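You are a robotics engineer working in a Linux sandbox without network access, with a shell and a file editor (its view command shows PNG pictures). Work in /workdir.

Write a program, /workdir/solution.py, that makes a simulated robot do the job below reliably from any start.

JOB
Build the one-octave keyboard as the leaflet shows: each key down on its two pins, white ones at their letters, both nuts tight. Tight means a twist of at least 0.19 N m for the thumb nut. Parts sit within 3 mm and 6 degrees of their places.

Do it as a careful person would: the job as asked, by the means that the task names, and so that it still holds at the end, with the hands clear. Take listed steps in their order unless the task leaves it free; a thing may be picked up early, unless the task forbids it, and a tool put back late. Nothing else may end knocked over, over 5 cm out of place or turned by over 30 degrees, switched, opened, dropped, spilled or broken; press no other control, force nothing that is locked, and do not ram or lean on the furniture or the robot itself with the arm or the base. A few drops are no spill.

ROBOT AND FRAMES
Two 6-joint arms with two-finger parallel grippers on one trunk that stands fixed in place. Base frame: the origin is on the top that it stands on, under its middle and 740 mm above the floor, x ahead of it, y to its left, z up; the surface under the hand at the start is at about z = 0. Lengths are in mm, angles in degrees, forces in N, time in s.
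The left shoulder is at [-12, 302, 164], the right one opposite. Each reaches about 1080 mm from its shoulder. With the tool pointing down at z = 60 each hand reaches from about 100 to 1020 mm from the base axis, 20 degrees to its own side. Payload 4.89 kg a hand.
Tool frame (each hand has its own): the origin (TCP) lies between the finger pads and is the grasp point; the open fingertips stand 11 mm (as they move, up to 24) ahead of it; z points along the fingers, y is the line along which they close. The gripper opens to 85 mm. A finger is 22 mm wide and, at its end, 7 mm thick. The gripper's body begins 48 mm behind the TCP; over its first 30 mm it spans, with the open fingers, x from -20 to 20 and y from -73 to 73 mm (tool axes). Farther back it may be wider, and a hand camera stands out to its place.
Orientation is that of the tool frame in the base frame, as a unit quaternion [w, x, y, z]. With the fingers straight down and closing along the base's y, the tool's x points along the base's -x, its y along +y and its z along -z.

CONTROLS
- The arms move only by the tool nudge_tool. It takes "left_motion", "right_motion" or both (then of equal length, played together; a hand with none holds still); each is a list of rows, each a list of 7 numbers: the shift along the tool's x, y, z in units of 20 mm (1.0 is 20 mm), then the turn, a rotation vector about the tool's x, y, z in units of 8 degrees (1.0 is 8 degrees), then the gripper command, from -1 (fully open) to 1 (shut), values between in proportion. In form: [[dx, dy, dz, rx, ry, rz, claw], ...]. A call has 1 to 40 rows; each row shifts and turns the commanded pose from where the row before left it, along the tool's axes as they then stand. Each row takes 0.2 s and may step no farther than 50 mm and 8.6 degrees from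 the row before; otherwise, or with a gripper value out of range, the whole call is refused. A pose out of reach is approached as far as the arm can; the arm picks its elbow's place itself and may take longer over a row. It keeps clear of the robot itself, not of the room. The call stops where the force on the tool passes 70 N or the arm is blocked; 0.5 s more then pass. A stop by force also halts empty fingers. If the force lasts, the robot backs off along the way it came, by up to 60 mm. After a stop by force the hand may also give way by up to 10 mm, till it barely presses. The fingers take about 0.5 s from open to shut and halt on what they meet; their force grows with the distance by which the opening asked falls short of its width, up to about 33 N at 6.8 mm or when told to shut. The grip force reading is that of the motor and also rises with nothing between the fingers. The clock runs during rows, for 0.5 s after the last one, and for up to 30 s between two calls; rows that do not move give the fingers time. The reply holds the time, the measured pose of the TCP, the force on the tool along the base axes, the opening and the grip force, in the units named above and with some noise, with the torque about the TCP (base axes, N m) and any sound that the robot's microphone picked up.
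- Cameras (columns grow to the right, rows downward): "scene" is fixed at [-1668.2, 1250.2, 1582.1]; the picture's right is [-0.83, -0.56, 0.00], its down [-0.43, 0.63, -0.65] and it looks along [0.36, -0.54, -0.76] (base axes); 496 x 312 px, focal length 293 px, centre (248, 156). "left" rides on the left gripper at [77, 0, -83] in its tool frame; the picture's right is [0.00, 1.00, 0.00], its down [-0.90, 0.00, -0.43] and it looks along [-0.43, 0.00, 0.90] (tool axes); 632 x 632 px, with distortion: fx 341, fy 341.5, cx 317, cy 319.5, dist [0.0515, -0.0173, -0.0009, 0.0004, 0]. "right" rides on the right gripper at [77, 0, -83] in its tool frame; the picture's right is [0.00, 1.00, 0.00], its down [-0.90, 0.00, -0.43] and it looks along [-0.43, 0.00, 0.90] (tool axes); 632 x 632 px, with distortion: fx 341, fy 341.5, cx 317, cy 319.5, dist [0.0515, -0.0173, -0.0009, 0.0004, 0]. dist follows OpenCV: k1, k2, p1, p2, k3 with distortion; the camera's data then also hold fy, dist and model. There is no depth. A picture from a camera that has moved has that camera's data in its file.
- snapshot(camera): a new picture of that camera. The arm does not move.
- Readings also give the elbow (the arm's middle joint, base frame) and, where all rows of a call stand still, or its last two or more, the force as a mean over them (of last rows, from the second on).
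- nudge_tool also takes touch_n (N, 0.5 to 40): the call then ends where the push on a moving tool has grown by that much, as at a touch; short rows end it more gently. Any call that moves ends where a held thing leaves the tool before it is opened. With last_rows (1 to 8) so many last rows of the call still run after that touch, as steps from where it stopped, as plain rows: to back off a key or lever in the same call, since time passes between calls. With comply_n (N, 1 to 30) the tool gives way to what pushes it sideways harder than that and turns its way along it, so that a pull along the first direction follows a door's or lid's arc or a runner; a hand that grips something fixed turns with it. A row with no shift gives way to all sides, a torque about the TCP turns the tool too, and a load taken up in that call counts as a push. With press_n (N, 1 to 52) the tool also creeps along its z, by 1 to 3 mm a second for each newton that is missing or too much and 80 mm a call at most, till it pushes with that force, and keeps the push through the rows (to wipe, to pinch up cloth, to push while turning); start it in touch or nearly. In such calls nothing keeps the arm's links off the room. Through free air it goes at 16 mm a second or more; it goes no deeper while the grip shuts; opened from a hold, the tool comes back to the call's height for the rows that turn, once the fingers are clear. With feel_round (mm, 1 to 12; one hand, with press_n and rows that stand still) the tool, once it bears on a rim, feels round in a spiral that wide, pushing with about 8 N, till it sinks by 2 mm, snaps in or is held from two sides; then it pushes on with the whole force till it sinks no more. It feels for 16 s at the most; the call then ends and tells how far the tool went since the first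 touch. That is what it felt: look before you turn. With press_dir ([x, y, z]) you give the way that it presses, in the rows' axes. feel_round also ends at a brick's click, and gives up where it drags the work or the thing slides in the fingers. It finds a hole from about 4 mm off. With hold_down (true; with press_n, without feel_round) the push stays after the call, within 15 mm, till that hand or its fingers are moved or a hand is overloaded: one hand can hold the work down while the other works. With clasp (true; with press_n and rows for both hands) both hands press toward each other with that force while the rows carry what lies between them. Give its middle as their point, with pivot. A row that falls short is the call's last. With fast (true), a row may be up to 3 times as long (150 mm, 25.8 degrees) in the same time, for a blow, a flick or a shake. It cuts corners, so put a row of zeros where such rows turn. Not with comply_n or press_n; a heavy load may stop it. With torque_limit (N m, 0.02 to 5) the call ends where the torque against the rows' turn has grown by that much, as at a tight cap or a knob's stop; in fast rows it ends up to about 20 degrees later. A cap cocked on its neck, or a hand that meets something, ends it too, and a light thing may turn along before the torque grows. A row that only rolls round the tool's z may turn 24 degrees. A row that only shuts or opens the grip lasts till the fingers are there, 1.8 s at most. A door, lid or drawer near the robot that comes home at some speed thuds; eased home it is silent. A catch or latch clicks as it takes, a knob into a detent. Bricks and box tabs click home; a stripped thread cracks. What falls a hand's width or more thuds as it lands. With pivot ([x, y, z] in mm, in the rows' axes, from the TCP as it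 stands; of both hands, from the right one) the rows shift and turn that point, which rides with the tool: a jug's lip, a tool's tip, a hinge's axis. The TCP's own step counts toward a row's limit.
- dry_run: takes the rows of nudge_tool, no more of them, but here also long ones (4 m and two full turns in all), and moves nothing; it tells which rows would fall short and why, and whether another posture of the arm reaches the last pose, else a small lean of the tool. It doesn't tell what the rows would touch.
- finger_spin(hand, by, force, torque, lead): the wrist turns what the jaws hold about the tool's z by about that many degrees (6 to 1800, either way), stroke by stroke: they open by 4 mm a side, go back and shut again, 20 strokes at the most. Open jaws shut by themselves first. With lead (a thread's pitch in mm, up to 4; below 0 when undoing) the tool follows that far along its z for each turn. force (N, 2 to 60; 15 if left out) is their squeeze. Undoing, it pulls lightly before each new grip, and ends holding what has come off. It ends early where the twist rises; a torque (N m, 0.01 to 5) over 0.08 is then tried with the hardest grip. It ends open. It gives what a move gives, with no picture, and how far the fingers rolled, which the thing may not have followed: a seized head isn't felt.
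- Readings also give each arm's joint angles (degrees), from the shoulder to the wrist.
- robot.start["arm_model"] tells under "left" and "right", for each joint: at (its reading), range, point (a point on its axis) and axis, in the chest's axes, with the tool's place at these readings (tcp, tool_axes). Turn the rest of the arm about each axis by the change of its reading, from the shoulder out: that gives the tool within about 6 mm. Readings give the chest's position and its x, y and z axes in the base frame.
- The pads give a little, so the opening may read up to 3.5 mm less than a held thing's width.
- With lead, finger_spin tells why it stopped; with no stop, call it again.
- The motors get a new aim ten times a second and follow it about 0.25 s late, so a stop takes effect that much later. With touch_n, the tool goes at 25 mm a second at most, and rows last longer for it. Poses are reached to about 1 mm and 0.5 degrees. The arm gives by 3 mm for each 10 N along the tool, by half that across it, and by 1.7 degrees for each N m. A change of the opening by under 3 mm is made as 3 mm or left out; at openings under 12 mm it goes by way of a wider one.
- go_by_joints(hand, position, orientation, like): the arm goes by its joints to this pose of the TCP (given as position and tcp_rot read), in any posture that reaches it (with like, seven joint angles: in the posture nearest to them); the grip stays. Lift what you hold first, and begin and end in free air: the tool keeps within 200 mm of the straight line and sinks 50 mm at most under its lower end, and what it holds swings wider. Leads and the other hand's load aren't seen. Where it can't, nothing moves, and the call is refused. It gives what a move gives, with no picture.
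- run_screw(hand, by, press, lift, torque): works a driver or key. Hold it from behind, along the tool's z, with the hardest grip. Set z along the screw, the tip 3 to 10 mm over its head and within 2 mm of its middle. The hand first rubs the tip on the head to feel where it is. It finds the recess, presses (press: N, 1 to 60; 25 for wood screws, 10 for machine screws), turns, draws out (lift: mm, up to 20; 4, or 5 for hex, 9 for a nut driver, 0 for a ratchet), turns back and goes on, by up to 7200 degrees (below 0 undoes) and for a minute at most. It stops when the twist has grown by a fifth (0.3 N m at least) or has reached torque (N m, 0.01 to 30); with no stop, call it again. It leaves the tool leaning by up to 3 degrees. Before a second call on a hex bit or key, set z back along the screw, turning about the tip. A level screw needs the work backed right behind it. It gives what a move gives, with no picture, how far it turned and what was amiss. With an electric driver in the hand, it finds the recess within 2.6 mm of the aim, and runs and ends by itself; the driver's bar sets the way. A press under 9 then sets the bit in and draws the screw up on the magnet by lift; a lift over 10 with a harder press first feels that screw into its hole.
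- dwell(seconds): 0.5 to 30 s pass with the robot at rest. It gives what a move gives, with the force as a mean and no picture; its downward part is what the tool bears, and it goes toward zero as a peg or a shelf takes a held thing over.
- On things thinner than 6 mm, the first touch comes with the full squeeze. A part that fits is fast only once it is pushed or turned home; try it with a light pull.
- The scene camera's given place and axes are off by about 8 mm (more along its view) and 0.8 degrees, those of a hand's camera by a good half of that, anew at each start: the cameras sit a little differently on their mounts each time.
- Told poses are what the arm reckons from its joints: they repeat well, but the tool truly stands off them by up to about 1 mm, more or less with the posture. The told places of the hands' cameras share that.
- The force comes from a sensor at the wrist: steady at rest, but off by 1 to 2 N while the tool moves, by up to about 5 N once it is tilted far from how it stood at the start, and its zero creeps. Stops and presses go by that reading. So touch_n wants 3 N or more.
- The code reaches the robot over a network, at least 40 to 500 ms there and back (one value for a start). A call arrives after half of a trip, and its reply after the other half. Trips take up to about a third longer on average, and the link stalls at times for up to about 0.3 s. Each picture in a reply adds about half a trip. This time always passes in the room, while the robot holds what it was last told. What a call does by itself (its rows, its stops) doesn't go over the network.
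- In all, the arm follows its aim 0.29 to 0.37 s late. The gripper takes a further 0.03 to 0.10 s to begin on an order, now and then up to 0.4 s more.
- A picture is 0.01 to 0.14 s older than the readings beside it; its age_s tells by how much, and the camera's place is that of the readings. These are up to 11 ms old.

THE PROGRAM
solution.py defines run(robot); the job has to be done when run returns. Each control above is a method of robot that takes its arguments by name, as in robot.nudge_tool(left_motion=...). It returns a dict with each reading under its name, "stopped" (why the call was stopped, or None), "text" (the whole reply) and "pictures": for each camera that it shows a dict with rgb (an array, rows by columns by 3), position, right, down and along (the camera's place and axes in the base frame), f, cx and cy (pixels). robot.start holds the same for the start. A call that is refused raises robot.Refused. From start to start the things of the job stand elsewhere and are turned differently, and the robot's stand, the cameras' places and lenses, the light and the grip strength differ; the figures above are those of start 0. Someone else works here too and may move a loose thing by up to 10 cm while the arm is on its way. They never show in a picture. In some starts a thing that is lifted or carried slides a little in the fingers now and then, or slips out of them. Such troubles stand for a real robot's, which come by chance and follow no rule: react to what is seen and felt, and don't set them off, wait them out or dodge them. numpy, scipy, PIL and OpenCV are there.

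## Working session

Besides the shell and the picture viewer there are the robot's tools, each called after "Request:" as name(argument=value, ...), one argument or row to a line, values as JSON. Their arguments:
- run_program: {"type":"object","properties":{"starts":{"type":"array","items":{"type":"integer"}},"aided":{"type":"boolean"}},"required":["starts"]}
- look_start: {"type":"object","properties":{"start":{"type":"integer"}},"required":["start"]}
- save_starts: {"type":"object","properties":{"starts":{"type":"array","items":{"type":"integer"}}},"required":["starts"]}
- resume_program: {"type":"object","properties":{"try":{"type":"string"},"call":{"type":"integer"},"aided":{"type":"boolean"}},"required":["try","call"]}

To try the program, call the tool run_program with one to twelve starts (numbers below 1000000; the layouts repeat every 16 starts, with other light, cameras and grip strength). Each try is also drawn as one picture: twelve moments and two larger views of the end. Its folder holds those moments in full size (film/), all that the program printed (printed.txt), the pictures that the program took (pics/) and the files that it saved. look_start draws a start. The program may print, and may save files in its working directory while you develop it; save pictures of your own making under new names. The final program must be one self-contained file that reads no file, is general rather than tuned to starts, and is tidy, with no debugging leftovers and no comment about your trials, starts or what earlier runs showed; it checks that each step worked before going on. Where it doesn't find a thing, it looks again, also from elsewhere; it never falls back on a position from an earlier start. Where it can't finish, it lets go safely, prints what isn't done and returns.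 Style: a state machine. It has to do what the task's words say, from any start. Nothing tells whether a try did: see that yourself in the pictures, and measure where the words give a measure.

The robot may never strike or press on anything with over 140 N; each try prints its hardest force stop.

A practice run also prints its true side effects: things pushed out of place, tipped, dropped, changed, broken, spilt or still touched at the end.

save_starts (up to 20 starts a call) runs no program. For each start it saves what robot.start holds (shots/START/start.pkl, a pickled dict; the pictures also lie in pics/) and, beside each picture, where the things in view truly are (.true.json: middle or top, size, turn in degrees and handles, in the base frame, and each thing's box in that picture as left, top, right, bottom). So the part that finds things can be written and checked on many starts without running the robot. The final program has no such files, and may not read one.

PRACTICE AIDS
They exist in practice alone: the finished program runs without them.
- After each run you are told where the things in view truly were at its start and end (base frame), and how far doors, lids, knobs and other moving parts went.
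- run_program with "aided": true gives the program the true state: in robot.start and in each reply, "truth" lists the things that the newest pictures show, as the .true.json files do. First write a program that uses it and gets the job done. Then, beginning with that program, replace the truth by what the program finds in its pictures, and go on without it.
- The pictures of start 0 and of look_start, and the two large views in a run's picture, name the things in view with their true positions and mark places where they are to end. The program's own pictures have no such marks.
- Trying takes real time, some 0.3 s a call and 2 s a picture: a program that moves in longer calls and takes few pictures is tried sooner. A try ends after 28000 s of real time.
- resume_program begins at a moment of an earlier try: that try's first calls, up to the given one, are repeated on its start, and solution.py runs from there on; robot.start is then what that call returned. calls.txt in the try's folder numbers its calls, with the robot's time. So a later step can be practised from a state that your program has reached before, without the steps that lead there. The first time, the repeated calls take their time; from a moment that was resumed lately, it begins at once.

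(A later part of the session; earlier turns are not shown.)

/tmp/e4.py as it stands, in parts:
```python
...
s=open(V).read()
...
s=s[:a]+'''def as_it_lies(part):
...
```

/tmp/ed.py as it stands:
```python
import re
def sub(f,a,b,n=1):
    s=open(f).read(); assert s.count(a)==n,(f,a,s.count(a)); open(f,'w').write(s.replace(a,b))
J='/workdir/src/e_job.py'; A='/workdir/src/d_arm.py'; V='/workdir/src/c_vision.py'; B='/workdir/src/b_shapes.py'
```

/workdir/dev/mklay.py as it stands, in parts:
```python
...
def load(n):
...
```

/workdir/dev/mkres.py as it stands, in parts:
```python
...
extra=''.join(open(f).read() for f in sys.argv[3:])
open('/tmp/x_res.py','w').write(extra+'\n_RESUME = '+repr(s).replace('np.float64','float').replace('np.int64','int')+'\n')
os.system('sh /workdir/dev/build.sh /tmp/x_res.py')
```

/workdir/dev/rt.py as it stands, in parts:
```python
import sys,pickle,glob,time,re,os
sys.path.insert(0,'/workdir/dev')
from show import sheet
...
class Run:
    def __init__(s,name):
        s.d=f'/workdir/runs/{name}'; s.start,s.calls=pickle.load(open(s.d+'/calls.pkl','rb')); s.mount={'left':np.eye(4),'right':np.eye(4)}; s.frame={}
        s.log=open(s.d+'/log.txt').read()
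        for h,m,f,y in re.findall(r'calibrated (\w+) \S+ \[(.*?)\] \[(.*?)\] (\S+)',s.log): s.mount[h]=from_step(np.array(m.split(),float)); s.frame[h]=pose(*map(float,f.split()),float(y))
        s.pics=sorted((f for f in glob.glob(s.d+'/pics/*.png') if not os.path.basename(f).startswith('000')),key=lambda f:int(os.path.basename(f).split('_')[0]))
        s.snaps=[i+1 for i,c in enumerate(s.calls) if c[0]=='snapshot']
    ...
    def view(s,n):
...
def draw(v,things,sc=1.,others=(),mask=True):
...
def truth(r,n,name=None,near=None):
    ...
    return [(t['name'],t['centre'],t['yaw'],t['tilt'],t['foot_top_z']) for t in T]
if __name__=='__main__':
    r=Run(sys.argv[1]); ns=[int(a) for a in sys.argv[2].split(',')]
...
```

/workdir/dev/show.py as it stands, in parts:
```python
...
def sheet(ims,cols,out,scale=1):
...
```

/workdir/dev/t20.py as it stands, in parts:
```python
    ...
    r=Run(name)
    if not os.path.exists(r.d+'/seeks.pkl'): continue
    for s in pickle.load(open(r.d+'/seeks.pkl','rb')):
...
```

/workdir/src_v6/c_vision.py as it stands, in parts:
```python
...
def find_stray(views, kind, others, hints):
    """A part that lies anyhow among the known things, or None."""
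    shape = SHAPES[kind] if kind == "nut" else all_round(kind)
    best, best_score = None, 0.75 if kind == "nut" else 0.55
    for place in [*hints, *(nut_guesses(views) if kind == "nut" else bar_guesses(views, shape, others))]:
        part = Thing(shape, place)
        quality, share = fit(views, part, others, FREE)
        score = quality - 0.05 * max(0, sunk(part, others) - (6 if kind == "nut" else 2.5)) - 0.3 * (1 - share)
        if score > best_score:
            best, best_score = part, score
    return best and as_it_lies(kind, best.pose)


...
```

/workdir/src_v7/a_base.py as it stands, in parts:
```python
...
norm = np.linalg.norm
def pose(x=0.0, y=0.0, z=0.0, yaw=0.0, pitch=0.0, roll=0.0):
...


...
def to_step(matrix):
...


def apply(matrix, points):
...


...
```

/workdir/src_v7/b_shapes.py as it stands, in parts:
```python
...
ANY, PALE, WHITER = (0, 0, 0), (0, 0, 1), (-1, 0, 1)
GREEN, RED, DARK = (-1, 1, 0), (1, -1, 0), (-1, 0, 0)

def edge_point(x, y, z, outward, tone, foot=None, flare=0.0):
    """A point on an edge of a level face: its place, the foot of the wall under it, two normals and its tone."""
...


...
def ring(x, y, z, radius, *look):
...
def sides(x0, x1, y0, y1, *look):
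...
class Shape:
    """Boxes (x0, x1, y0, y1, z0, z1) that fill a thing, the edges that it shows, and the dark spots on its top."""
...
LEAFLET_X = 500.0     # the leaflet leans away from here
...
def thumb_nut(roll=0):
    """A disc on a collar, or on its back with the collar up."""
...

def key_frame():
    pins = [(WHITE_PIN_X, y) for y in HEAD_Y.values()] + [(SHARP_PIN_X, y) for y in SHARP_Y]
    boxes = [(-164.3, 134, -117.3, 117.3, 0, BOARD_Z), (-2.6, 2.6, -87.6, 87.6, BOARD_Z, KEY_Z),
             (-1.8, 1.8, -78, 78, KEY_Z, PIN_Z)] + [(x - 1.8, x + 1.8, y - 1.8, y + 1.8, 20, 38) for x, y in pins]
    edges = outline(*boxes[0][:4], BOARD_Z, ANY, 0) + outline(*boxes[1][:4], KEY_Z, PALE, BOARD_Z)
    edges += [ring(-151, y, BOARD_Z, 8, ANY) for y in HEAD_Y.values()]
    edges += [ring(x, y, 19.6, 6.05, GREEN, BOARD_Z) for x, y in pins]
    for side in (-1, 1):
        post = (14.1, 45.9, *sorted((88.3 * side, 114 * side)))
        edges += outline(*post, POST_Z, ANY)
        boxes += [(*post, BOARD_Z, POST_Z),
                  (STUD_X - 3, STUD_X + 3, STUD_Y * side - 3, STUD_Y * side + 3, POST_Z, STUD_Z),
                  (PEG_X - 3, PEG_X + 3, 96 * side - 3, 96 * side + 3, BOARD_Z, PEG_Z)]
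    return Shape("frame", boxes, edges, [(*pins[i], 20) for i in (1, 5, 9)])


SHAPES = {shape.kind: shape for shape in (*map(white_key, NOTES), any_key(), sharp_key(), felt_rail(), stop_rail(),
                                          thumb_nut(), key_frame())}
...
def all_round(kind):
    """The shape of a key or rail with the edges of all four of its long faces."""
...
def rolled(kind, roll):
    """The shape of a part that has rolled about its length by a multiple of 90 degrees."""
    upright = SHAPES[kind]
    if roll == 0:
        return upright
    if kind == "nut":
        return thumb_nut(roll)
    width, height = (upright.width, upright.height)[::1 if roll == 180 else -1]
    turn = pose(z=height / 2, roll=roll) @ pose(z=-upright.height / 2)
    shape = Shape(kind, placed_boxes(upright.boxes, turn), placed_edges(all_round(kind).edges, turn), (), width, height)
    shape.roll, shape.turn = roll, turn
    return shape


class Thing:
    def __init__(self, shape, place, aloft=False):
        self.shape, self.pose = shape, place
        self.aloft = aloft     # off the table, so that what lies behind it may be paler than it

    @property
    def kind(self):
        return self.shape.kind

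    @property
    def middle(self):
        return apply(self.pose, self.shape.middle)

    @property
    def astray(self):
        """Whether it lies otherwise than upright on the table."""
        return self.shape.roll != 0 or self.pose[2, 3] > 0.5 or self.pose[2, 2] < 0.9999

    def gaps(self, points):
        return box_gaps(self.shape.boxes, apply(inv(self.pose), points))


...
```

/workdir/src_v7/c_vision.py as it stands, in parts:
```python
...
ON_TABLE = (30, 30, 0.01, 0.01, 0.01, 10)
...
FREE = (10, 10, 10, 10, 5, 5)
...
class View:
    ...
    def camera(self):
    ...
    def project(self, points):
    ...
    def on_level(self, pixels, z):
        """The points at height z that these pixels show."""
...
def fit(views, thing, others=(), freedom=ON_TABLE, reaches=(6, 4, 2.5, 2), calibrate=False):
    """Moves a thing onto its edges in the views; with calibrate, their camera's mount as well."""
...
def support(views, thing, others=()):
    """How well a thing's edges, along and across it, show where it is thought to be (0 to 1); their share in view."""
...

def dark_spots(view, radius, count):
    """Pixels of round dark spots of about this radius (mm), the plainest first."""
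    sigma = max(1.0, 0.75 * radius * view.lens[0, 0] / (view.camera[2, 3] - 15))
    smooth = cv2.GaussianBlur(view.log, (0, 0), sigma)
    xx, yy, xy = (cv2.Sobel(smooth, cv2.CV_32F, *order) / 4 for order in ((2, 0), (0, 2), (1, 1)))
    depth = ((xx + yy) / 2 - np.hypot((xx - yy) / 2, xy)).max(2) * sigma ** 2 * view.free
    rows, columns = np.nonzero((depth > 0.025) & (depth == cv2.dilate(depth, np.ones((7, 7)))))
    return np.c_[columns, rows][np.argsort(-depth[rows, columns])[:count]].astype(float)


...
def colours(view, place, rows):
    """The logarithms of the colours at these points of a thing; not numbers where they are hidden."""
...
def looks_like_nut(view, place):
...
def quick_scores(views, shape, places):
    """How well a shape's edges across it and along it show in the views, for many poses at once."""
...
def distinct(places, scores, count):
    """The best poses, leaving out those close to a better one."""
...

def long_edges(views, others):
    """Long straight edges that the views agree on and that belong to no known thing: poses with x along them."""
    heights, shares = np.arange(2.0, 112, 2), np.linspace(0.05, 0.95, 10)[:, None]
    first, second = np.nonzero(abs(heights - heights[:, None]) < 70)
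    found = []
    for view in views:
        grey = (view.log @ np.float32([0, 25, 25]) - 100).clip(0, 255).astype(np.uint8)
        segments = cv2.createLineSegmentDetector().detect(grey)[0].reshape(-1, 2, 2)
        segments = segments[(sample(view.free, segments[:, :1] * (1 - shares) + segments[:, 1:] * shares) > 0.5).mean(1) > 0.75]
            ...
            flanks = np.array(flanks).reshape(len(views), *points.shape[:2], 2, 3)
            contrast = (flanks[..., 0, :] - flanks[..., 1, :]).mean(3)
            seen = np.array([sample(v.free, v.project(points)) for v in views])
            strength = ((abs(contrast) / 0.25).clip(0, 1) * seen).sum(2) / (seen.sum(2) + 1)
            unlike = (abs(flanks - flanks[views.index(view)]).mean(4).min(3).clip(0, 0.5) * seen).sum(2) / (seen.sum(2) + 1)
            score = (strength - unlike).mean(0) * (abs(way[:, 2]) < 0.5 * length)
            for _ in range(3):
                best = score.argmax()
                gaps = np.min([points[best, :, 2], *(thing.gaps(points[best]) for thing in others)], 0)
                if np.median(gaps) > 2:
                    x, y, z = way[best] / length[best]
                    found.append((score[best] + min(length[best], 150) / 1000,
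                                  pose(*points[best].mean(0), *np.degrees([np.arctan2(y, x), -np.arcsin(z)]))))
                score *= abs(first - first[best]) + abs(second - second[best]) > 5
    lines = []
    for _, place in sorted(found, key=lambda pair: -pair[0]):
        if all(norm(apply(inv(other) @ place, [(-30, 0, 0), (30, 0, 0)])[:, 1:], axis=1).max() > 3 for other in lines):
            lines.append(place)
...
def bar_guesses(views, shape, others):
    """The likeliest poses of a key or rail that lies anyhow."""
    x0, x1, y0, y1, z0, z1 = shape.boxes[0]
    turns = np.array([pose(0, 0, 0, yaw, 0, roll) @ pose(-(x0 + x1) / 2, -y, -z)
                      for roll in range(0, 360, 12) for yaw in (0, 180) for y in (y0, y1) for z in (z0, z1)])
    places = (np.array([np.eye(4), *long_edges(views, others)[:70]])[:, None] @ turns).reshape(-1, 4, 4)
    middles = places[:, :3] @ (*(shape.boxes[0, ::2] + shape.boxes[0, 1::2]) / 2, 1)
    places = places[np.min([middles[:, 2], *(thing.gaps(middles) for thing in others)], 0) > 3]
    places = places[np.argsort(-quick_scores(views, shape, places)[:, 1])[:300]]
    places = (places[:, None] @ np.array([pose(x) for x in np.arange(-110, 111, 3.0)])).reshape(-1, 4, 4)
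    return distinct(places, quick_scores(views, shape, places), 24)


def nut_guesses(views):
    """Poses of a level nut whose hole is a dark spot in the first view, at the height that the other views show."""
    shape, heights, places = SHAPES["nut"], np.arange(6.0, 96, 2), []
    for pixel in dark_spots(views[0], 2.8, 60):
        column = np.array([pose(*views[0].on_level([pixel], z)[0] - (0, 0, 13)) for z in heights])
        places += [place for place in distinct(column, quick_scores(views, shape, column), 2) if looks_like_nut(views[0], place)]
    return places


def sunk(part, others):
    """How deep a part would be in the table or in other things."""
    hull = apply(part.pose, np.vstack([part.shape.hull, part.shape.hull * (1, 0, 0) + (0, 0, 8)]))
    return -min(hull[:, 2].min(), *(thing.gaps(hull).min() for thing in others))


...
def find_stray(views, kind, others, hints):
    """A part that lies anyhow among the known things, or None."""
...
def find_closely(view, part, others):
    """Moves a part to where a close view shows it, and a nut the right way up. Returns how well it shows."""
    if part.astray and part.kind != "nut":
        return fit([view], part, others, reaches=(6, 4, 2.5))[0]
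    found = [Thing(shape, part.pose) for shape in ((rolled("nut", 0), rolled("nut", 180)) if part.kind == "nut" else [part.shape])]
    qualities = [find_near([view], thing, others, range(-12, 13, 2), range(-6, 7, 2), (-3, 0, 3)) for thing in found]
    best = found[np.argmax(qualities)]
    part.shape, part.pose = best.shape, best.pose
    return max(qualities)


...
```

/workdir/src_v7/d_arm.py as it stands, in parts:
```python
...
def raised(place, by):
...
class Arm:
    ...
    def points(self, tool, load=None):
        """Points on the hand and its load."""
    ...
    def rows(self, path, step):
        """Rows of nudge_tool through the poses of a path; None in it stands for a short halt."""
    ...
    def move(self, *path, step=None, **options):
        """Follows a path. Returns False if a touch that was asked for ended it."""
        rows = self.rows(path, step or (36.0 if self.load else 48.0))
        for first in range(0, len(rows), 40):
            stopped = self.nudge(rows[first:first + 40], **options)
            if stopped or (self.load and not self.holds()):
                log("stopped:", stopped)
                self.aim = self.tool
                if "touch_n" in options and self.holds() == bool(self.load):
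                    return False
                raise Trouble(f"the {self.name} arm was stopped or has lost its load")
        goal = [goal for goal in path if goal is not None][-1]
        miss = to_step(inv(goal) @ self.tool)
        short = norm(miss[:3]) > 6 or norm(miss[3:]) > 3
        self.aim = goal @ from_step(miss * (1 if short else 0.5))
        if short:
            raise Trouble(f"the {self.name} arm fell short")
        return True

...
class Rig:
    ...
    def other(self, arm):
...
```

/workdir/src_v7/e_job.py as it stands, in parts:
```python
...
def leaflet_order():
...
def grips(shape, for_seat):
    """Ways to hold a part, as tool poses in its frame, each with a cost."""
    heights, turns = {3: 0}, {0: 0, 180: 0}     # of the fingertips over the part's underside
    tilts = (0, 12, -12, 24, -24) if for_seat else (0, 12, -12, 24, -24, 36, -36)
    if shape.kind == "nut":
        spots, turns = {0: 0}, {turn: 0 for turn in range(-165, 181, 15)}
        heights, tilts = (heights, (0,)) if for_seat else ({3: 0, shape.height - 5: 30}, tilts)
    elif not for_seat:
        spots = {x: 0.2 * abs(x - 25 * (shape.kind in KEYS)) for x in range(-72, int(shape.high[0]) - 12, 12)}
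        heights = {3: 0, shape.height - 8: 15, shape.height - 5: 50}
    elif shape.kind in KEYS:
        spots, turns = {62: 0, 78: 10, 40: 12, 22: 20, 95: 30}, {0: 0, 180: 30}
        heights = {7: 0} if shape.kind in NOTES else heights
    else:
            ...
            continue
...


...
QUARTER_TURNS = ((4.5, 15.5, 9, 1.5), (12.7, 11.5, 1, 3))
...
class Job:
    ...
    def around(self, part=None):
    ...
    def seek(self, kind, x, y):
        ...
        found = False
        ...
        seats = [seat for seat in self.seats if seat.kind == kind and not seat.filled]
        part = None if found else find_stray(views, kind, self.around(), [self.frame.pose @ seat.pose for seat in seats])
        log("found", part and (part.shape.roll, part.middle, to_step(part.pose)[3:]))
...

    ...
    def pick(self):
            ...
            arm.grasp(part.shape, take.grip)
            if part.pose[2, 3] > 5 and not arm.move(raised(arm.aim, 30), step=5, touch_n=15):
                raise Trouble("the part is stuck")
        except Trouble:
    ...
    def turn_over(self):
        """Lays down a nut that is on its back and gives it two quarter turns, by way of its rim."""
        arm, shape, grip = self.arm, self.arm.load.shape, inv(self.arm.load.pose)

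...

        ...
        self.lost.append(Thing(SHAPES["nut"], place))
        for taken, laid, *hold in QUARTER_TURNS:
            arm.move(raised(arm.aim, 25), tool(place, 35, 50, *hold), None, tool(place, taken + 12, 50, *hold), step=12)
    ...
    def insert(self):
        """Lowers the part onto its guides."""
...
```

View /workdir/v/s1.png

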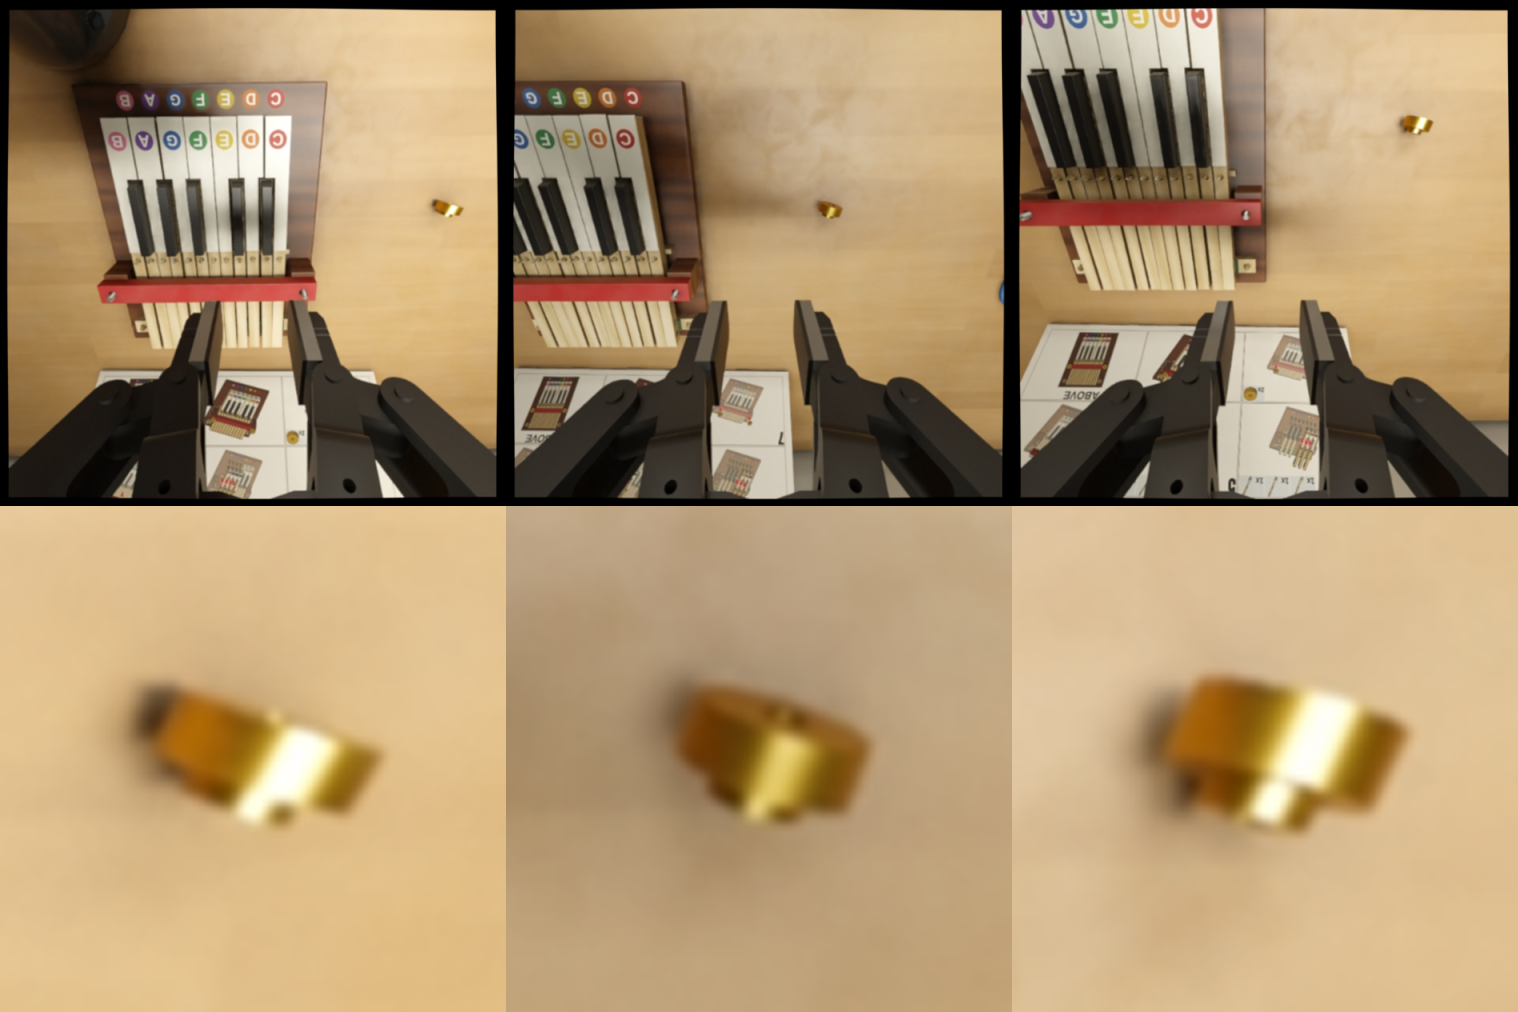

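```bash
cd /workdir; cat > /tmp/e1.py <<'E'
exec(open('/tmp/ed.py').read())
sub(B,'''GREEN, RED, DARK = (-1, 1, 0), (1, -1, 0), (-1, 0, 0)''','''GREEN, RED, BRASS, DARK = (-1, 1, 0), (1, -1, 0), (0, 1, -1), (-1, 0, 0)''')
sub(B,'''def key_frame():''','''def nut_on_rim():
    """A nut with its axis along x and its collar toward -x."""
    def arc(x, radius, ys):
        return np.array([edge_point(x, y, 12.5 + rise, (np.sign(x), 0), BRASS, 12.5 - rise)
                         for y in ys for rise in [np.sqrt(radius ** 2 - y ** 2)]])

    edges = [arc(4, 12.5, np.linspace(-10, 10, 9)), arc(-4, 12.5, (-10.5, -9, 9, 10.5)), arc(-9, 6.5, (-4, -2, 2, 4))]
    shape = Shape("nut", [(-4, 4, -12, 12, 0, 25), (-9, -4, -6, 6, 6.5, 18.5)],
                  edges + sides(-4, 4, -12.4, 12.4, 16, BRASS, 9), (), 25.1, 13)
    shape.roll = 90
    return shape


def key_frame():''')
sub(B,'''        return thumb_nut(roll)
''','''        return nut_on_rim() if roll == 90 else thumb_nut(roll)
''')
sub(V,'''def dark_spots(view, radius, count):
    """Pixels of round dark spots of about this radius (mm), the plainest first."""
    sigma = max(1.0, 0.75 * radius * view.lens[0, 0] / (view.camera[2, 3] - 15))
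    smooth = cv2.GaussianBlur(view.log, (0, 0), sigma)
''','''def dark_spots(view, radius, count, channels=np.eye(3)):
    """Pixels of round spots of about this radius (mm) that are dark in one of these channels, the plainest first."""
    sigma = max(1.0, 0.75 * radius * view.lens[0, 0] / (view.camera[2, 3] - 15))
    smooth = cv2.GaussianBlur(view.log @ np.float32(channels).T, (0, 0), sigma)
''')
sub(V,'''    depth = ((xx + yy) / 2 - np.hypot((xx - yy) / 2, xy)).max(2) * sigma ** 2 * view.free''','''    depth = np.atleast_3d((xx + yy) / 2 - np.hypot((xx - yy) / 2, xy)).max(2) * sigma ** 2 * view.free''')
sub(V,'''def nut_guesses(views):
    """Poses of a level nut whose hole is a dark spot in the first view, at the height that the other views show."""
    shape, heights, places = SHAPES["nut"], np.arange(6.0, 96, 2), []
    for pixel in dark_spots(views[0], 2.8, 60):
        column = np.array([pose(*views[0].on_level([pixel], z)[0] - (0, 0, 13)) for z in heights])
        places += [place for place in distinct(column, quick_scores(views, shape, column), 2) if looks_like_nut(views[0], place)]
    return places
''','''def nut_guesses(views):
    """Nuts that show in the first view, flat by their hole or on their rim by their colour, at the height that all show."""
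    def best(shape, pixel, yaws):
        column = np.array([pose(*views[0].on_level([pixel], z)[0] - (0, 0, 13), yaw) for z in range(6, 96, 2) for yaw in yaws])
        return distinct(column, quick_scores(views, shape, column), 2)

    flat = [place for pixel in dark_spots(views[0], 2.8, 60) for place in best(SHAPES["nut"], pixel, [0])]
    nuts = [Thing(rolled("nut", roll), place) for place in flat if looks_like_nut(views[0], place) for roll in (0, 180)]
    return nuts + [Thing(rolled("nut", 90), place) for pixel in dark_spots(views[0], 10, 8, [np.negative(BRASS)])
                   for place in best(rolled("nut", 90), pixel, range(0, 360, 15))]
''')
sub(V,'''    if kind == "nut":
        shapes, places, best_score = (rolled(kind, 0), rolled(kind, 180)), nut_guesses(views), 0.75
    else:
        shapes, places, best_score = (all_round(kind),), bar_guesses(views, all_round(kind), others), 0.55
    best = None
    for part in itertools.starmap(Thing, itertools.product(shapes, [*hints, *places])):
        quality, share = fit(views, part, others, FREE)
        score = quality - 0.05 * max(0, sunk(part, others) - (6 if kind == "nut" else 2.5)) - 0.3 * (1 - share)
        if score > best_score:
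            best, best_score = part, score
''','''    shape = SHAPES[kind] if kind == "nut" else all_round(kind)
    guessed = nut_guesses(views) if kind == "nut" else [Thing(shape, place) for place in bar_guesses(views, shape, others)]
    best, best_score = None, 0.75 if kind == "nut" else 0.55
    for part in [Thing(shape, place) for place in hints] + guessed:
        quality, share = fit(views, part, others, FREE)
        score = quality - 0.05 * max(0, sunk(part, others) - (6 if kind == "nut" else 2.5)) - 0.3 * (1 - share)
        if DEBUG: DEBUG.append((score, quality, share, part))
        if score > best_score and all(other.gaps([part.core])[0] > 3 for other in others if other.kind != "frame"):
            best, best_score = part, score
''')
sub(V,'''def sunk(''','''DEBUG = []
def sunk(''')
sub(B,'''    @property
    def astray(self):''','''    @property
    def core(self):
        """A point deep inside it."""
        return apply(self.pose, self.shape.boxes[0].reshape(3, 2).mean(1))

    @property
    def astray(self):''')
sub(V,'''    middles = places[:, :3] @ (*(shape.boxes[0, ::2] + shape.boxes[0, 1::2]) / 2, 1)
    places = places[np.min([middles[:, 2], *(thing.gaps(middles) for thing in others)], 0) > 3]''','''    cores = places[:, :3] @ (*Thing(shape, np.eye(4)).core, 1)
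    places = places[np.min([cores[:, 2], *(thing.gaps(cores) for thing in others)], 0) > 3]''')
sub(V,'''    if part.astray and part.kind != "nut":
        return fit([view], part, others, reaches=(6, 4, 2.5))[0]
    found = [Thing(shape, part.pose) for shape in ((rolled("nut", 0), rolled("nut", 180)) if part.kind == "nut" else [part.shape])]
''','''    flat_nuts = rolled("nut", 0), rolled("nut", 180)
    if part.astray and part.shape not in flat_nuts:
        return fit([view], part, others, reaches=(6, 4, 2.5))[0]
    found = [Thing(shape, part.pose) for shape in (flat_nuts if part.kind == "nut" else [part.shape])]
''')
sub(J,'''        part = None if found else find_stray(views, kind, self.around(), [self.frame.pose @ seat.pose for seat in seats])''',
'''        known = [Thing(SHAPES["frame"], self.frame.pose), *self.loose]
        known += [Thing(seat.shape, self.frame.pose @ seat.pose) for seat in self.seats if seat.filled]
        part = None if found else find_stray(views, kind, known, [self.frame.pose @ seat.pose for seat in seats])''')
sub(J,'''        spots, turns = {0: 0}, {turn: 0 for turn in range(-165, 181, 15)}
''','''        spots, turns = {0: 0}, {0: 0, 180: 100} if shape.roll == 90 else {turn: 0 for turn in range(-165, 181, 15)}
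''')
sub(J,'''        """Lays down a nut that is on its back and gives it two quarter turns, by way of its rim."""''','''        """Lays down a nut that is not upright and turns it, from its back onto its rim and from there onto its collar."""''')
sub(J,'''        for taken, laid, *hold in QUARTER_TURNS:''','''        for taken, laid, *hold in QUARTER_TURNS[shape.roll == 90:]:''')
sub(J,'''            if part.pose[2, 3] > 5 and not arm.move(raised(arm.aim, 30), step=5, touch_n=15):
                raise''','''            if part.pose[2, 3] > 5 and not arm.move(raised(arm.aim, 30), step=3, touch_n=7):
                arm.move(tool, step=3, touch_n=7)
                raise''')
sub(A,'''        rows = self.rows(path, step or (36.0 if self.load else 48.0))
''','''        rows = self.rows(path, step or (36.0 if self.load else 48.0))
        if not rows:
            return True
''')
E
python3 /tmp/e1.py; cat > dev/t32.py <<'E'
import sys; sys.path.insert(0,'/workdir/dev')
from rt import *
import rt
from multiprocessing import Pool
def scene(r,s):
    seats=leaflet_order(); F=np.array(s['frame'])
    return [Thing(SHAPES['frame'],F)]+[Thing(rolled(k,ro),np.array(p)) for k,ro,p in s['loose']]+[Thing(t.shape,F@t.pose) for t,f in zip(seats,s['filled']) if f]
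def job(a):
    name,i=a; r=Run(name); s=pickle.load(open(r.d+'/seeks.pkl','rb'))[i]
    ns=[n for n in r.snaps if n<=s['call']][-3:]; views=[r.view(n) for n in ns]
    rt.DEBUG[:]=[0]; t=time.time()
    p=find_stray(views,'nut',scene(r,s),[])
    D=sorted(rt.DEBUG[1:],key=lambda d:-d[0]); rim=[d for d in D if d[3].shape.roll==90][:1]
    T=[(t[1],t[3]) for t in truth(r,ns[0],'nut')]
    return '%s %d %s -> %s | rim %s | %s  %.0fs'%(name,s['call'],s['kind'],p and (p.shape.roll,p.middle.round(),to_step(p.pose)[3:].round()),[(round(d[0],2),d[3].core.round().tolist()) for d in rim],T,time.time()-t)
if __name__=='__main__':
    jobs=[]
    for d in sorted(glob.glob('/workdir/runs/'+sys.argv[1])):
        if os.path.exists(d+'/seeks.pkl'):
            S=pickle.load(open(d+'/seeks.pkl','rb')); jobs+=[(d.split('/')[-1],i) for i,s in enumerate(S) if (len(sys.argv)>2 or s['kind']=='nut') and not (d.endswith('305') and s['call']>750) and not (d.endswith('318') and s['call']>540) and not (d.endswith('311') and s['call']>380)]
    with Pool(4) as P:
        for l in P.imap(job,jobs): print(l.replace('array','').replace('np.float64',''))
E
nproc; OMP_NUM_THREADS=1 python3 dev/t32.py '021*'
```

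```text
2
021_start304 467 nut -> (180, ([306., 290.,   6.]), ([ 0.,  0., -0.])) | rim [((0.56), [309.0, 290.0, 8.0])] | [([306.0, 291.0, 7.0], 180)]  5s
021_start304 512 nut -> (0, ([305., 290.,   6.]), ([ 0.,  0., -0.])) | rim [((0.59), [308.0, 291.0, 12.0])] | [([306.0, 291.0, 7.0], 0)]  6s
021_start305 657 nut -> None | rim [((0.63), [275.0, -32.0, 8.0])] | [([273.0, -30.0, 13.0], 90)]  5s
021_start305 669 nut -> None | rim [((0.43), [197.0, -285.0, 69.0])] | [([273.0, -30.0, 13.0], 90)]  4s
021_start305 681 nut -> (90, ([274., -30.,  12.]), ([  0.,   0., 161.])) | rim [((0.95), [271.0, -29.0, 12.0])] | [([273.0, -30.0, 13.0], 90)]  3s
021_start305 693 nut -> None | rim [((0.74), [275.0, -31.0, 6.0])] | [([273.0, -30.0, 13.0], 90)]  4s
021_start305 740 nut -> None | rim [((0.66), [276.0, -28.0, 8.0])] | [([273.0, -30.0, 13.0], 90)]  5s
021_start306 653 nut -> (0, ([ 297., -137.,    6.]), ([ 0.,  0., -0.])) | rim [((0.6), [297.0, -140.0, 7.0])] | [([87.0, -239.0, 7.0], 0)]  6s
021_start307 535 nut -> (0, ([144.,  85.,   6.]), ([0., 0., 0.])) | rim [((0.52), [54.0, -113.0, 38.0])] | [([48.0, -128.0, 7.0], 0)]  4s
021_start307 580 nut -> (180, ([349.,  87.,   6.]), ([ 0.,  0., -0.])) | rim [((0.42), [588.0, -256.0, 42.0])] | []  5s
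021_start307 627 nut -> (0, ([349.,  86.,   6.]), ([0., 0., 0.])) | rim [((0.47), [351.0, 84.0, 10.0])] | [([350.0, 86.0, 7.0], 0)]  5s
021_start313 608 nut -> (180, ([331., -46.,   6.]), ([0., 0., 0.])) | rim [((0.74), [353.0, -334.0, 63.0])] | [([124.0, -309.0, 7.0], 0)]  3s
021_start313 653 nut -> (0, ([332., -45.,   6.]), ([0., 0., 0.])) | rim [((0.57), [354.0, -337.0, 60.0])] | [([124.0, -309.0, 7.0], 0)]  4s
021_start313 677 nut -> (0, ([ 352., -204.,    6.]), ([ 0.,  0., -0.])) | rim [((0.48), [588.0, -608.0, 38.0])] | [([124.0, -309.0, 7.0], 0)]  3s
021_start314 578 nut -> (0, ([ 46., -65.,   6.]), ([ 0.,  0., -0.])) | rim [((0.67), [635.0, -209.0, 32.0])] | [([46.0, -65.0, 7.0], 0)]  3s
021_start318 534 nut -> None | rim [((0.58), [386.0, 151.0, 3.0])] | [([381.0, 51.0, 73.0], 0)]  4s
```

```bash
cd /workdir; cat > dev/t33.py <<'E'
import sys; sys.path.insert(0,'/workdir/dev')
from rt import *
import rt
from t32 import scene
r=Run('021_start305'); S=pickle.load(open(r.d+'/seeks.pkl','rb')); ims=[]
for s in S:
    if s['call'] not in (657,681,693,740): continue
    views=[r.view(n) for n in [n for n in r.snaps if n<=s['call']][-3:]]
    p=Thing(rolled('nut',90),pose(271.3,-29.3,0,163)); q0=support(views,p); q=fit(views,p,(),ON_TABLE,(3,2.5,2)); print(q0,q,to_step(p.pose))
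    for v in views:
        c=v.project(p.middle[None])[0].astype(int)
        if min(c)<25 or max(c)>607: ims.append(np.zeros((350,350,3),np.uint8)); continue
        ims.append(draw(v,[p],7)[(c[1]-25)*7:(c[1]+25)*7,(c[0]-25)*7:(c[0]+25)*7])
sheet(ims,6,'v/s1.png',0.8)
r=Run('021_start318'); ns=[n for n in r.snaps if n<=534][-3:]
for n in ns: print(truth(r,n,'nut'))
sheet([draw(r.view(n),[],mask=False) for n in ns],3,'v/s2.png',0.9)
E
python3 dev/t33.py
```

```text
(np.float64(0.7662971324940633), np.float64(0.84)) (np.float64(0.8366208388419036), np.float64(0.84)) [270.55 -28.93  -0.    -0.    -0.   165.17]
(np.float64(0.9255151445699216), np.float64(1.0)) (np.float64(0.9382829689673028), np.float64(1.0)) [271.06 -28.95  -0.     0.    -0.   164.61]
(np.float64(0.903589402195484), np.float64(0.72)) (np.float64(0.9474823390096739), np.float64(0.72)) [270.9  -28.57  -0.     0.    -0.   162.63]
(np.float64(0.7935995760171122), np.float64(0.68)) (np.float64(0.807637195180743), np.float64(0.68)) [270.7  -28.86  -0.     0.    -0.   162.51]
[('thumb nut', [381.0, 51.0, 73.0], 84.0, 0, [67.0, 80.0])]
[('thumb nut', [381.0, 51.0, 73.0], 84.0, 0, [67.0, 80.0])]
[('thumb nut', [381.0, 51.0, 73.0], 84.0, 0, [67.0, 80.0])]
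```

View /workdir/v/s1.png

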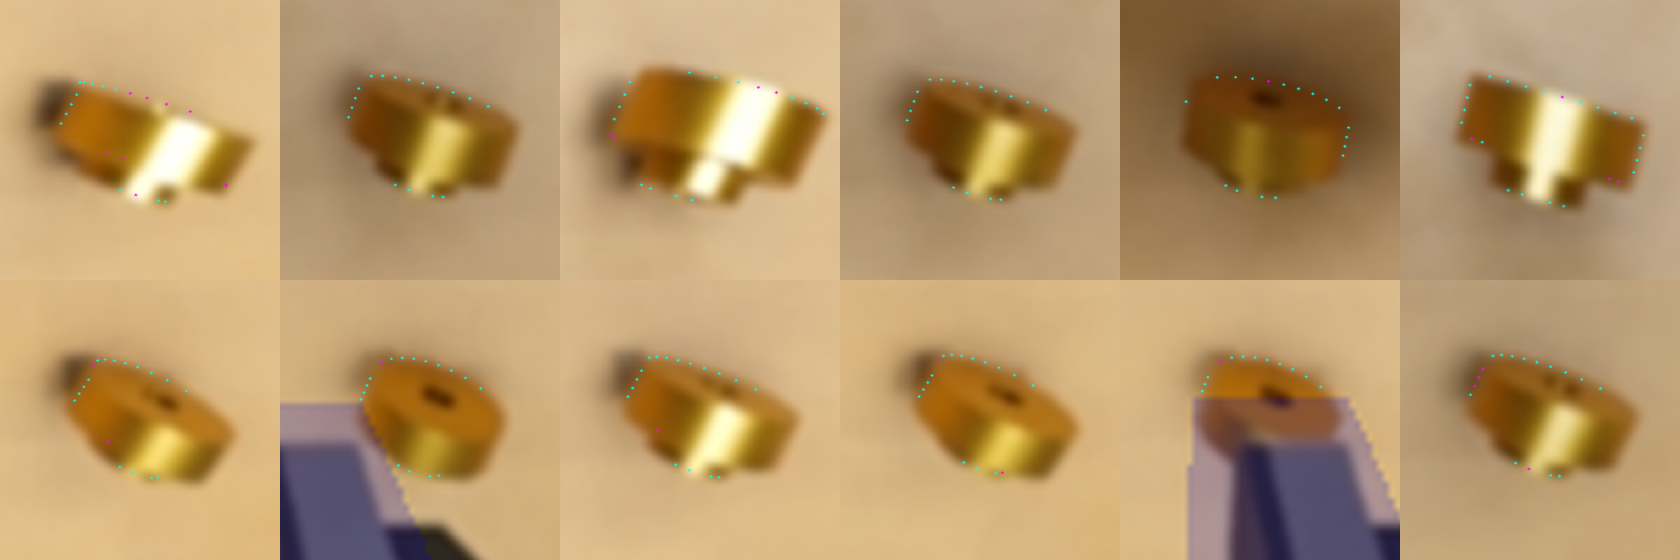

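View /workdir/v/s2.png

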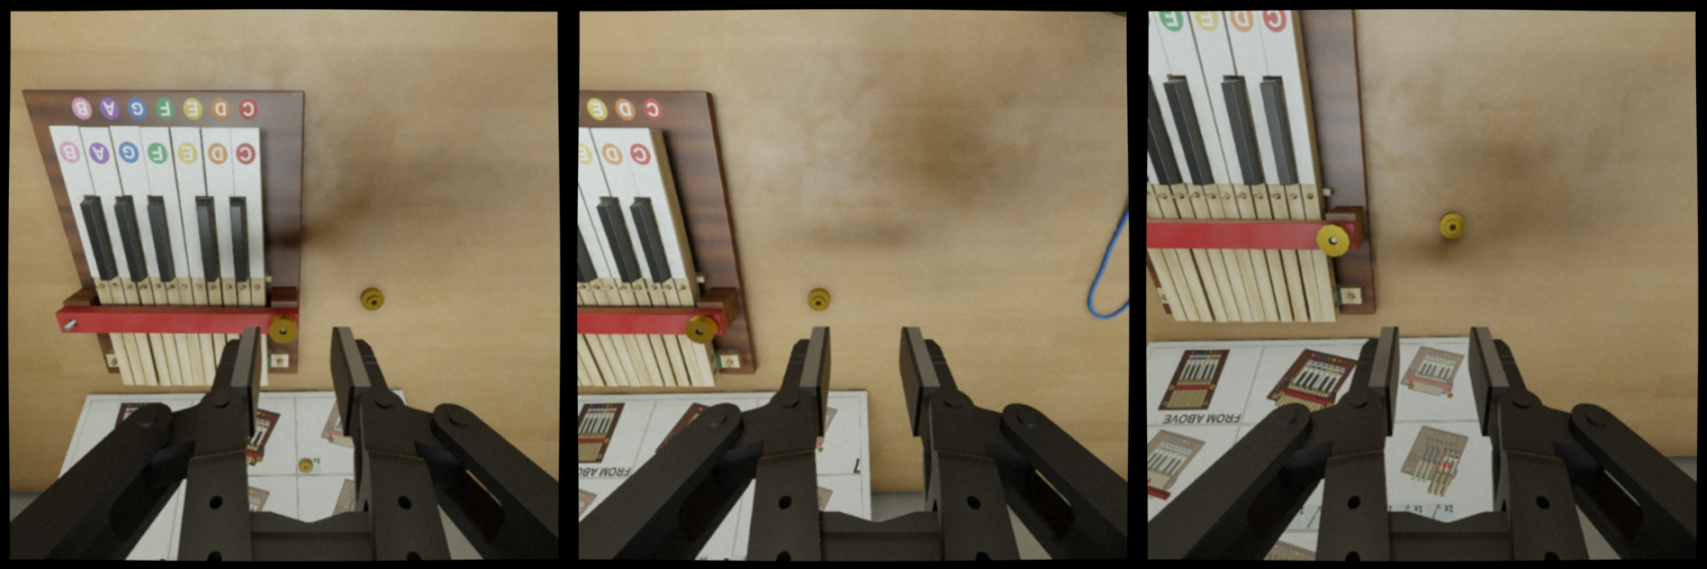

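```bash
cd /workdir; python3 - <<'E'
exec(open('/tmp/ed.py').read())
sub(B,'''    shape = Shape("nut", [(-4, 4, -12, 12, 0, 25), (-9, -4, -6, 6, 6.5, 18.5)],
''','''    shape = Shape("nut", [(-4, 4, -12, 12, 9, 16), (-4, 4, -5, 5, 1, 24), (-9, -4, -4.5, 4.5, 8, 17)],
''')
E
cat > dev/t34.py <<'E'
import sys; sys.path.insert(0,'/workdir/dev')
from rt import *
import rt
from t32 import scene
r=Run('021_start318'); ns=[n for n in r.snaps if n<=534][-3:]; views=[r.view(n) for n in ns]
P=views[0].on_level(np.array([[371/0.9,299/0.9]]),13)[0]; print(P)
p=Thing(rolled('nut',180),pose(*P[:2])); print(fit(views,p,(),ON_TABLE),to_step(p.pose)); ims=[]
for v in views:
    c=v.project(p.middle[None])[0].astype(int); ims.append(draw(v,[p],7)[(c[1]-25)*7:(c[1]+25)*7,(c[0]-25)*7:(c[0]+25)*7])
    top, around = (colours(v, p.pose, ring(0, 0, 13, radius, ANY)) for radius in (8, 19)); print(top.std(0), np.median(top,0), np.median(around,0), looks_like_nut(v,p.pose))
    print(norm(dark_spots(v,2.8,60)-v.project(apply(p.pose,[(0,0,13)])),axis=1).min(), norm(dark_spots(v,10,8,[np.negative(BRASS)])-c,axis=1).round())
sheet(ims,6,'v/s1.png',1)
E
python3 dev/t34.py;  python3 dev/t33.py | head -4
```

```text
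[383.48 148.73  13.  ]
(np.float64(0.9209117705108661), np.float64(1.0)) [387.44 152.06   0.    -0.    -0.     0.01]
[0.13 0.17 0.39] [4.9  4.72 3.51] [5.18 5.07 4.83] False
0.2988795523914651 [  0. 102. 199. 441. 303. 319. 365. 263.]
[0.08 0.11 0.3 ] [4.98 4.81 3.67] [5.21 5.1  4.86] True
0.8078326626304202 [  1. 128. 307. 216.  98. 260. 276. 326.]
[0.08 0.09 0.17] [4.9  4.73 3.49] [4.86 4.71 4.4 ] True
0.33857326558133544 [  3. 134. 145. 130. 121. 361. 103. 349.]
(np.float64(0.7170875902345182), np.float64(1.0)) (np.float64(0.7811259139629985), np.float64(1.0)) [270.65 -28.81   0.    -0.    -0.   164.37]
(np.float64(0.9382169668701781), np.float64(1.0)) (np.float64(0.9592102164365428), np.float64(1.0)) [271.11 -28.96  -0.     0.    -0.   164.72]
(np.float64(0.797418833902191), np.float64(1.0)) (np.float64(0.8454011451764871), np.float64(1.0)) [270.99 -28.49  -0.     0.    -0.   161.65]
(np.float64(0.709256573430854), np.float64(1.0)) (np.float64(0.7901024216065358), np.float64(1.0)) [270.75 -28.78  -0.     0.    -0.   161.99]
```

```bash
cd /workdir; python3 - <<'E'
exec(open('/tmp/ed.py').read())
s=open(V).read(); a=s.index('def nut_guesses'); b=s.index('DEBUG = []')
open(V,'w').write(s[:a]+'''def nut_guesses(views):
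    """Nuts, either way up or on their rim, where a view has a spot of brass and at the height that all views show."""
    nuts = []
    for view, (roll, yaws) in itertools.product(views, ((0, [0]), (180, [0]), (90, range(0, 360, 20)))):
        shape = rolled("nut", roll)
        for pixel in dark_spots(view, 10, 7, [np.negative(BRASS)]):
            middles = [view.on_level([pixel], z + shape.middle[2])[0] - shape.middle * (0, 0, 1) for z in range(0, 84, 4)]
            places = np.array([pose(*point) @ pose(x, y, 0, yaw) for point in middles if point[0] < LEAFLET_X + 40
                               for x, y in ((0, 0), (2, 2), (2, -2), (-2, 2), (-2, -2)) for yaw in yaws])
            if len(places):
                nuts += [Thing(shape, place) for place in distinct(places, quick_scores(views, shape, places), 1)]
    return nuts


'''+s[b:])
sub('dev/t32.py','''    D=sorted(rt.DEBUG[1:],key=lambda d:-d[0]); rim=[d for d in D if d[3].shape.roll==90][:1]''','''    K=scene(r,s)[1:]; D=sorted([d for d in rt.DEBUG[1:] if all(o.gaps([d[3].core])[0]>3 for o in K)],key=lambda d:-d[0]); rim=[d for ro in (0,180,90) for d in [d for d in D if d[3].shape.roll==ro][:1]]''')
sub('dev/t32.py',"d[3].core.round().tolist())","*d[3].core.round().astype(int).tolist())")
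sub('dev/t32.py',"(round(d[0],2),","(round(float(d[0]),2),")
sub('dev/t32.py',"p and (p.shape.roll,p.middle.round(),to_step(p.pose)[3:].round())","p and p.shape.roll")
sub('dev/t32.py',"Pool(4)","Pool(2)")
E
OMP_NUM_THREADS=1 python3 dev/t32.py '021*'
```

```text
021_start304 467 nut -> 180 | rim [(0.94, 306, 290, 2), (1.0, 306, 290, 4), (0.7, 308, 293, 4)] | [([306.0, 291.0, 7.0], 180)]  3s
021_start304 512 nut -> 0 | rim [(1.0, 305, 290, 6), (0.89, 305, 290, 8), (0.72, 307, 293, 9)] | [([306.0, 291.0, 7.0], 0)]  4s
021_start305 657 nut -> None | rim [(0.43, 164, -275, 31), (0.42, 267, -33, 10), (0.6, 274, -30, 13)] | [([273.0, -30.0, 13.0], 90)]  3s
021_start305 669 nut -> None | rim [(0.55, 531, -313, 83), (0.66, 538, -311, 73), (0.45, 532, -397, 81)] | [([273.0, -30.0, 13.0], 90)]  2s
021_start305 681 nut -> None | rim [(0.68, 242, 294, 6), (0.68, 243, 298, 4), (0.7, 273, -29, 12)] | [([273.0, -30.0, 13.0], 90)]  3s
021_start305 693 nut -> 90 | rim [(0.57, 527, -305, 74), (0.54, 51, -15, 0), (0.86, 273, -29, 12)] | [([273.0, -30.0, 13.0], 90)]  4s
021_start305 740 nut -> 90 | rim [(0.57, 540, -253, 35), (0.56, 541, -54, 86), (0.87, 272, -29, 13)] | [([273.0, -30.0, 13.0], 90)]  3s
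021_start306 653 nut -> 0 | rim [(0.98, 297, -137, 6), (0.88, 297, -137, 9), (0.66, 300, -138, 8)] | [([87.0, -239.0, 7.0], 0)]  3s
021_start307 535 nut -> 0 | rim [(1.0, 49, -121, 19), (0.92, 144, 85, 8), (0.8, 48, -127, 14)] | [([48.0, -128.0, 7.0], 0)]  3s
021_start307 580 nut -> 180 | rim [(0.96, 349, 87, 4), (1.0, 349, 87, 4), (0.61, 498, -299, 25)] | []  3s
021_start307 627 nut -> 0 | rim [(0.97, 349, 86, 6), (0.87, 349, 86, 9), (0.51, 351, 84, 9)] | [([350.0, 86.0, 7.0], 0)]  2s
021_start313 608 nut -> 180 | rim [(0.94, 331, -46, 2), (0.99, 331, -46, 4), (0.75, 529, 255, 95)] | [([124.0, -309.0, 7.0], 0)]  3s
021_start313 653 nut -> 0 | rim [(1.0, 332, -45, 6), (0.9, 332, -45, 9), (0.81, 529, 255, 95)] | [([124.0, -309.0, 7.0], 0)]  2s
021_start313 677 nut -> 0 | rim [(1.0, 352, -204, 6), (0.9, 352, -204, 9), (0.48, 354, -203, 10)] | [([124.0, -309.0, 7.0], 0)]  2s
021_start314 578 nut -> 0 | rim [(1.0, 46, -65, 6), (0.82, 46, -65, 9), (0.55, 43, -64, 9)] | [([46.0, -65.0, 7.0], 0)]  3s
021_start318 534 nut -> 180 | rim [(0.79, 387, 152, 2), (0.94, 387, 152, 4), (0.75, 373, -169, 12)] | [([381.0, 51.0, 73.0], 0)]  3s
```

```bash
cd /workdir; python3 - <<'E'
exec(open('/tmp/ed.py').read())
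s=open(V).read(); a=s.index('def nut_guesses'); b=s.index('DEBUG = []')
open(V,'w').write(s[:a]+'''def nut_guesses(views, others):
    """Nuts, either way up or on their rim, that rest on something where a view has a spot of brass."""
    nuts = []
    for view, (roll, yaws) in itertools.product(views, ((0, [0]), (180, [0]), (90, range(0, 360, 12)))):
        shape = rolled("nut", roll)
        offsets = np.array([pose(x, y, 0, yaw) for x in (-3, 0, 3) for y in (-3, 0, 3) for yaw in yaws])
        for pixel in dark_spots(view, 10, 7, [np.negative(BRASS)]):
            feet = np.vstack([view.on_level([pixel], z + shape.middle[2]) for z in range(0, 84, 4)]) - (0, 0, shape.middle[2])
            resting = (abs(clearances(feet, others) - 1) < 2.5) & (feet[:, 0] < LEAFLET_X + 20)
            if resting.any():
                places = np.concatenate([pose(*foot) @ offsets for foot in feet[resting]])
                nuts += [Thing(shape, place) for place in distinct(places, quick_scores(views, shape, places), 1 + 2 * (roll == 90))]
    return nuts


'''+s[b:])
sub(V,'''def long_edges(''','''def clearances(points, things):
    """The distances of points from the table and these things."""
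    return np.min([points[:, 2], *(thing.gaps(points) for thing in things)], 0)


def long_edges(''')
sub(V,'''                gaps = np.min([points[best, :, 2], *(thing.gaps(points[best]) for thing in others)], 0)
                if np.median(gaps) > 2:''','''                if np.median(clearances(points[best], others)) > 2:''')
sub(V,'''    cores = places[:, :3] @ (*Thing(shape, np.eye(4)).core, 1)
    places = places[np.min([cores[:, 2], *(thing.gaps(cores) for thing in others)], 0) > 3]''','''    places = places[clearances(places[:, :3] @ (*Thing(shape, np.eye(4)).core, 1), others) > 3]''')
sub(V,'''    hull = apply(part.pose, np.vstack([part.shape.hull, part.shape.hull * (1, 0, 0) + (0, 0, 8)]))
    return -min(hull[:, 2].min(), *(thing.gaps(hull).min() for thing in others))''','''    hull = part.shape.hull
    return -clearances(apply(part.pose, np.vstack([hull, hull * (1, 0, 0) + (0, 0, 8)])), others).min()''')
sub(V,"nut_guesses(views) if","nut_guesses(views, others) if")
E
OMP_NUM_THREADS=1 python3 dev/t32.py '021*'
```

```text
021_start304 467 nut -> 180 | rim [(0.94, 306, 290, 2), (1.0, 306, 290, 4), (0.74, 306, 293, 6)] | [([306.0, 291.0, 7.0], 180)]  3s
021_start304 512 nut -> 0 | rim [(1.0, 305, 290, 6), (0.89, 305, 290, 8), (0.71, 307, 293, 8)] | [([306.0, 291.0, 7.0], 0)]  4s
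021_start305 657 nut -> 90 | rim [(0.45, 191, -295, 53), (0.51, 276, -36, 6), (0.86, 270, -29, 14)] | [([273.0, -30.0, 13.0], 90)]  3s
021_start305 669 nut -> None | rim [(0.38, 269, -32, 8), (0.4, 269, -31, 2), (0.42, 272, -41, 10)] | [([273.0, -30.0, 13.0], 90)]  3s
021_start305 681 nut -> 90 | rim [(0.68, 242, 294, 7), (0.61, 248, 299, 4), (0.95, 271, -29, 12)] | [([273.0, -30.0, 13.0], 90)]  3s
021_start305 693 nut -> 90 | rim [(0.59, 51, -15, 8), (0.58, 52, -18, 8), (0.97, 272, -29, 12)] | [([273.0, -30.0, 13.0], 90)]  3s
021_start305 740 nut -> 90 | rim [(0.45, 53, -11, 6), (0.46, 274, -32, 0), (0.87, 271, -29, 14)] | [([273.0, -30.0, 13.0], 90)]  3s
021_start306 653 nut -> 0 | rim [(0.98, 297, -137, 6), (0.88, 297, -137, 8), (0.69, 300, -138, 8)] | [([87.0, -239.0, 7.0], 0)]  3s
021_start307 535 nut -> 0 | rim [(1.0, 48, -128, 6), (0.92, 144, 85, 8), (0.63, 50, -123, 12)] | [([48.0, -128.0, 7.0], 0)]  3s
021_start307 580 nut -> 180 | rim [(0.96, 349, 87, 3), (1.0, 349, 87, 4), (0.57, 350, 89, 7)] | []  3s
021_start307 627 nut -> 0 | rim [(0.97, 349, 86, 6), (0.88, 349, 86, 9), (0.55, 351, 84, 10)] | [([350.0, 86.0, 7.0], 0)]  3s
021_start313 608 nut -> 180 | rim [(0.94, 331, -46, 2), (0.99, 331, -46, 4), (0.45, 334, -45, 5)] | [([124.0, -309.0, 7.0], 0)]  3s
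021_start313 653 nut -> 0 | rim [(1.0, 332, -45, 6), (0.9, 332, -45, 9), (0.5, 382, 275, 14)] | [([124.0, -309.0, 7.0], 0)]  3s
021_start313 677 nut -> 0 | rim [(1.0, 352, -204, 6), (0.9, 352, -204, 9), (0.7, 359, -367, 6)] | [([124.0, -309.0, 7.0], 0)]  3s
021_start314 578 nut -> 0 | rim [(1.0, 46, -65, 6), (0.83, 46, -65, 8), (0.57, 49, -63, 10)] | [([46.0, -65.0, 7.0], 0)]  3s
021_start318 534 nut -> 180 | rim [(0.79, 387, 152, 2), (0.94, 387, 152, 4), (0.73, 386, 155, 6)] | [([381.0, 51.0, 73.0], 0)]  3s
```

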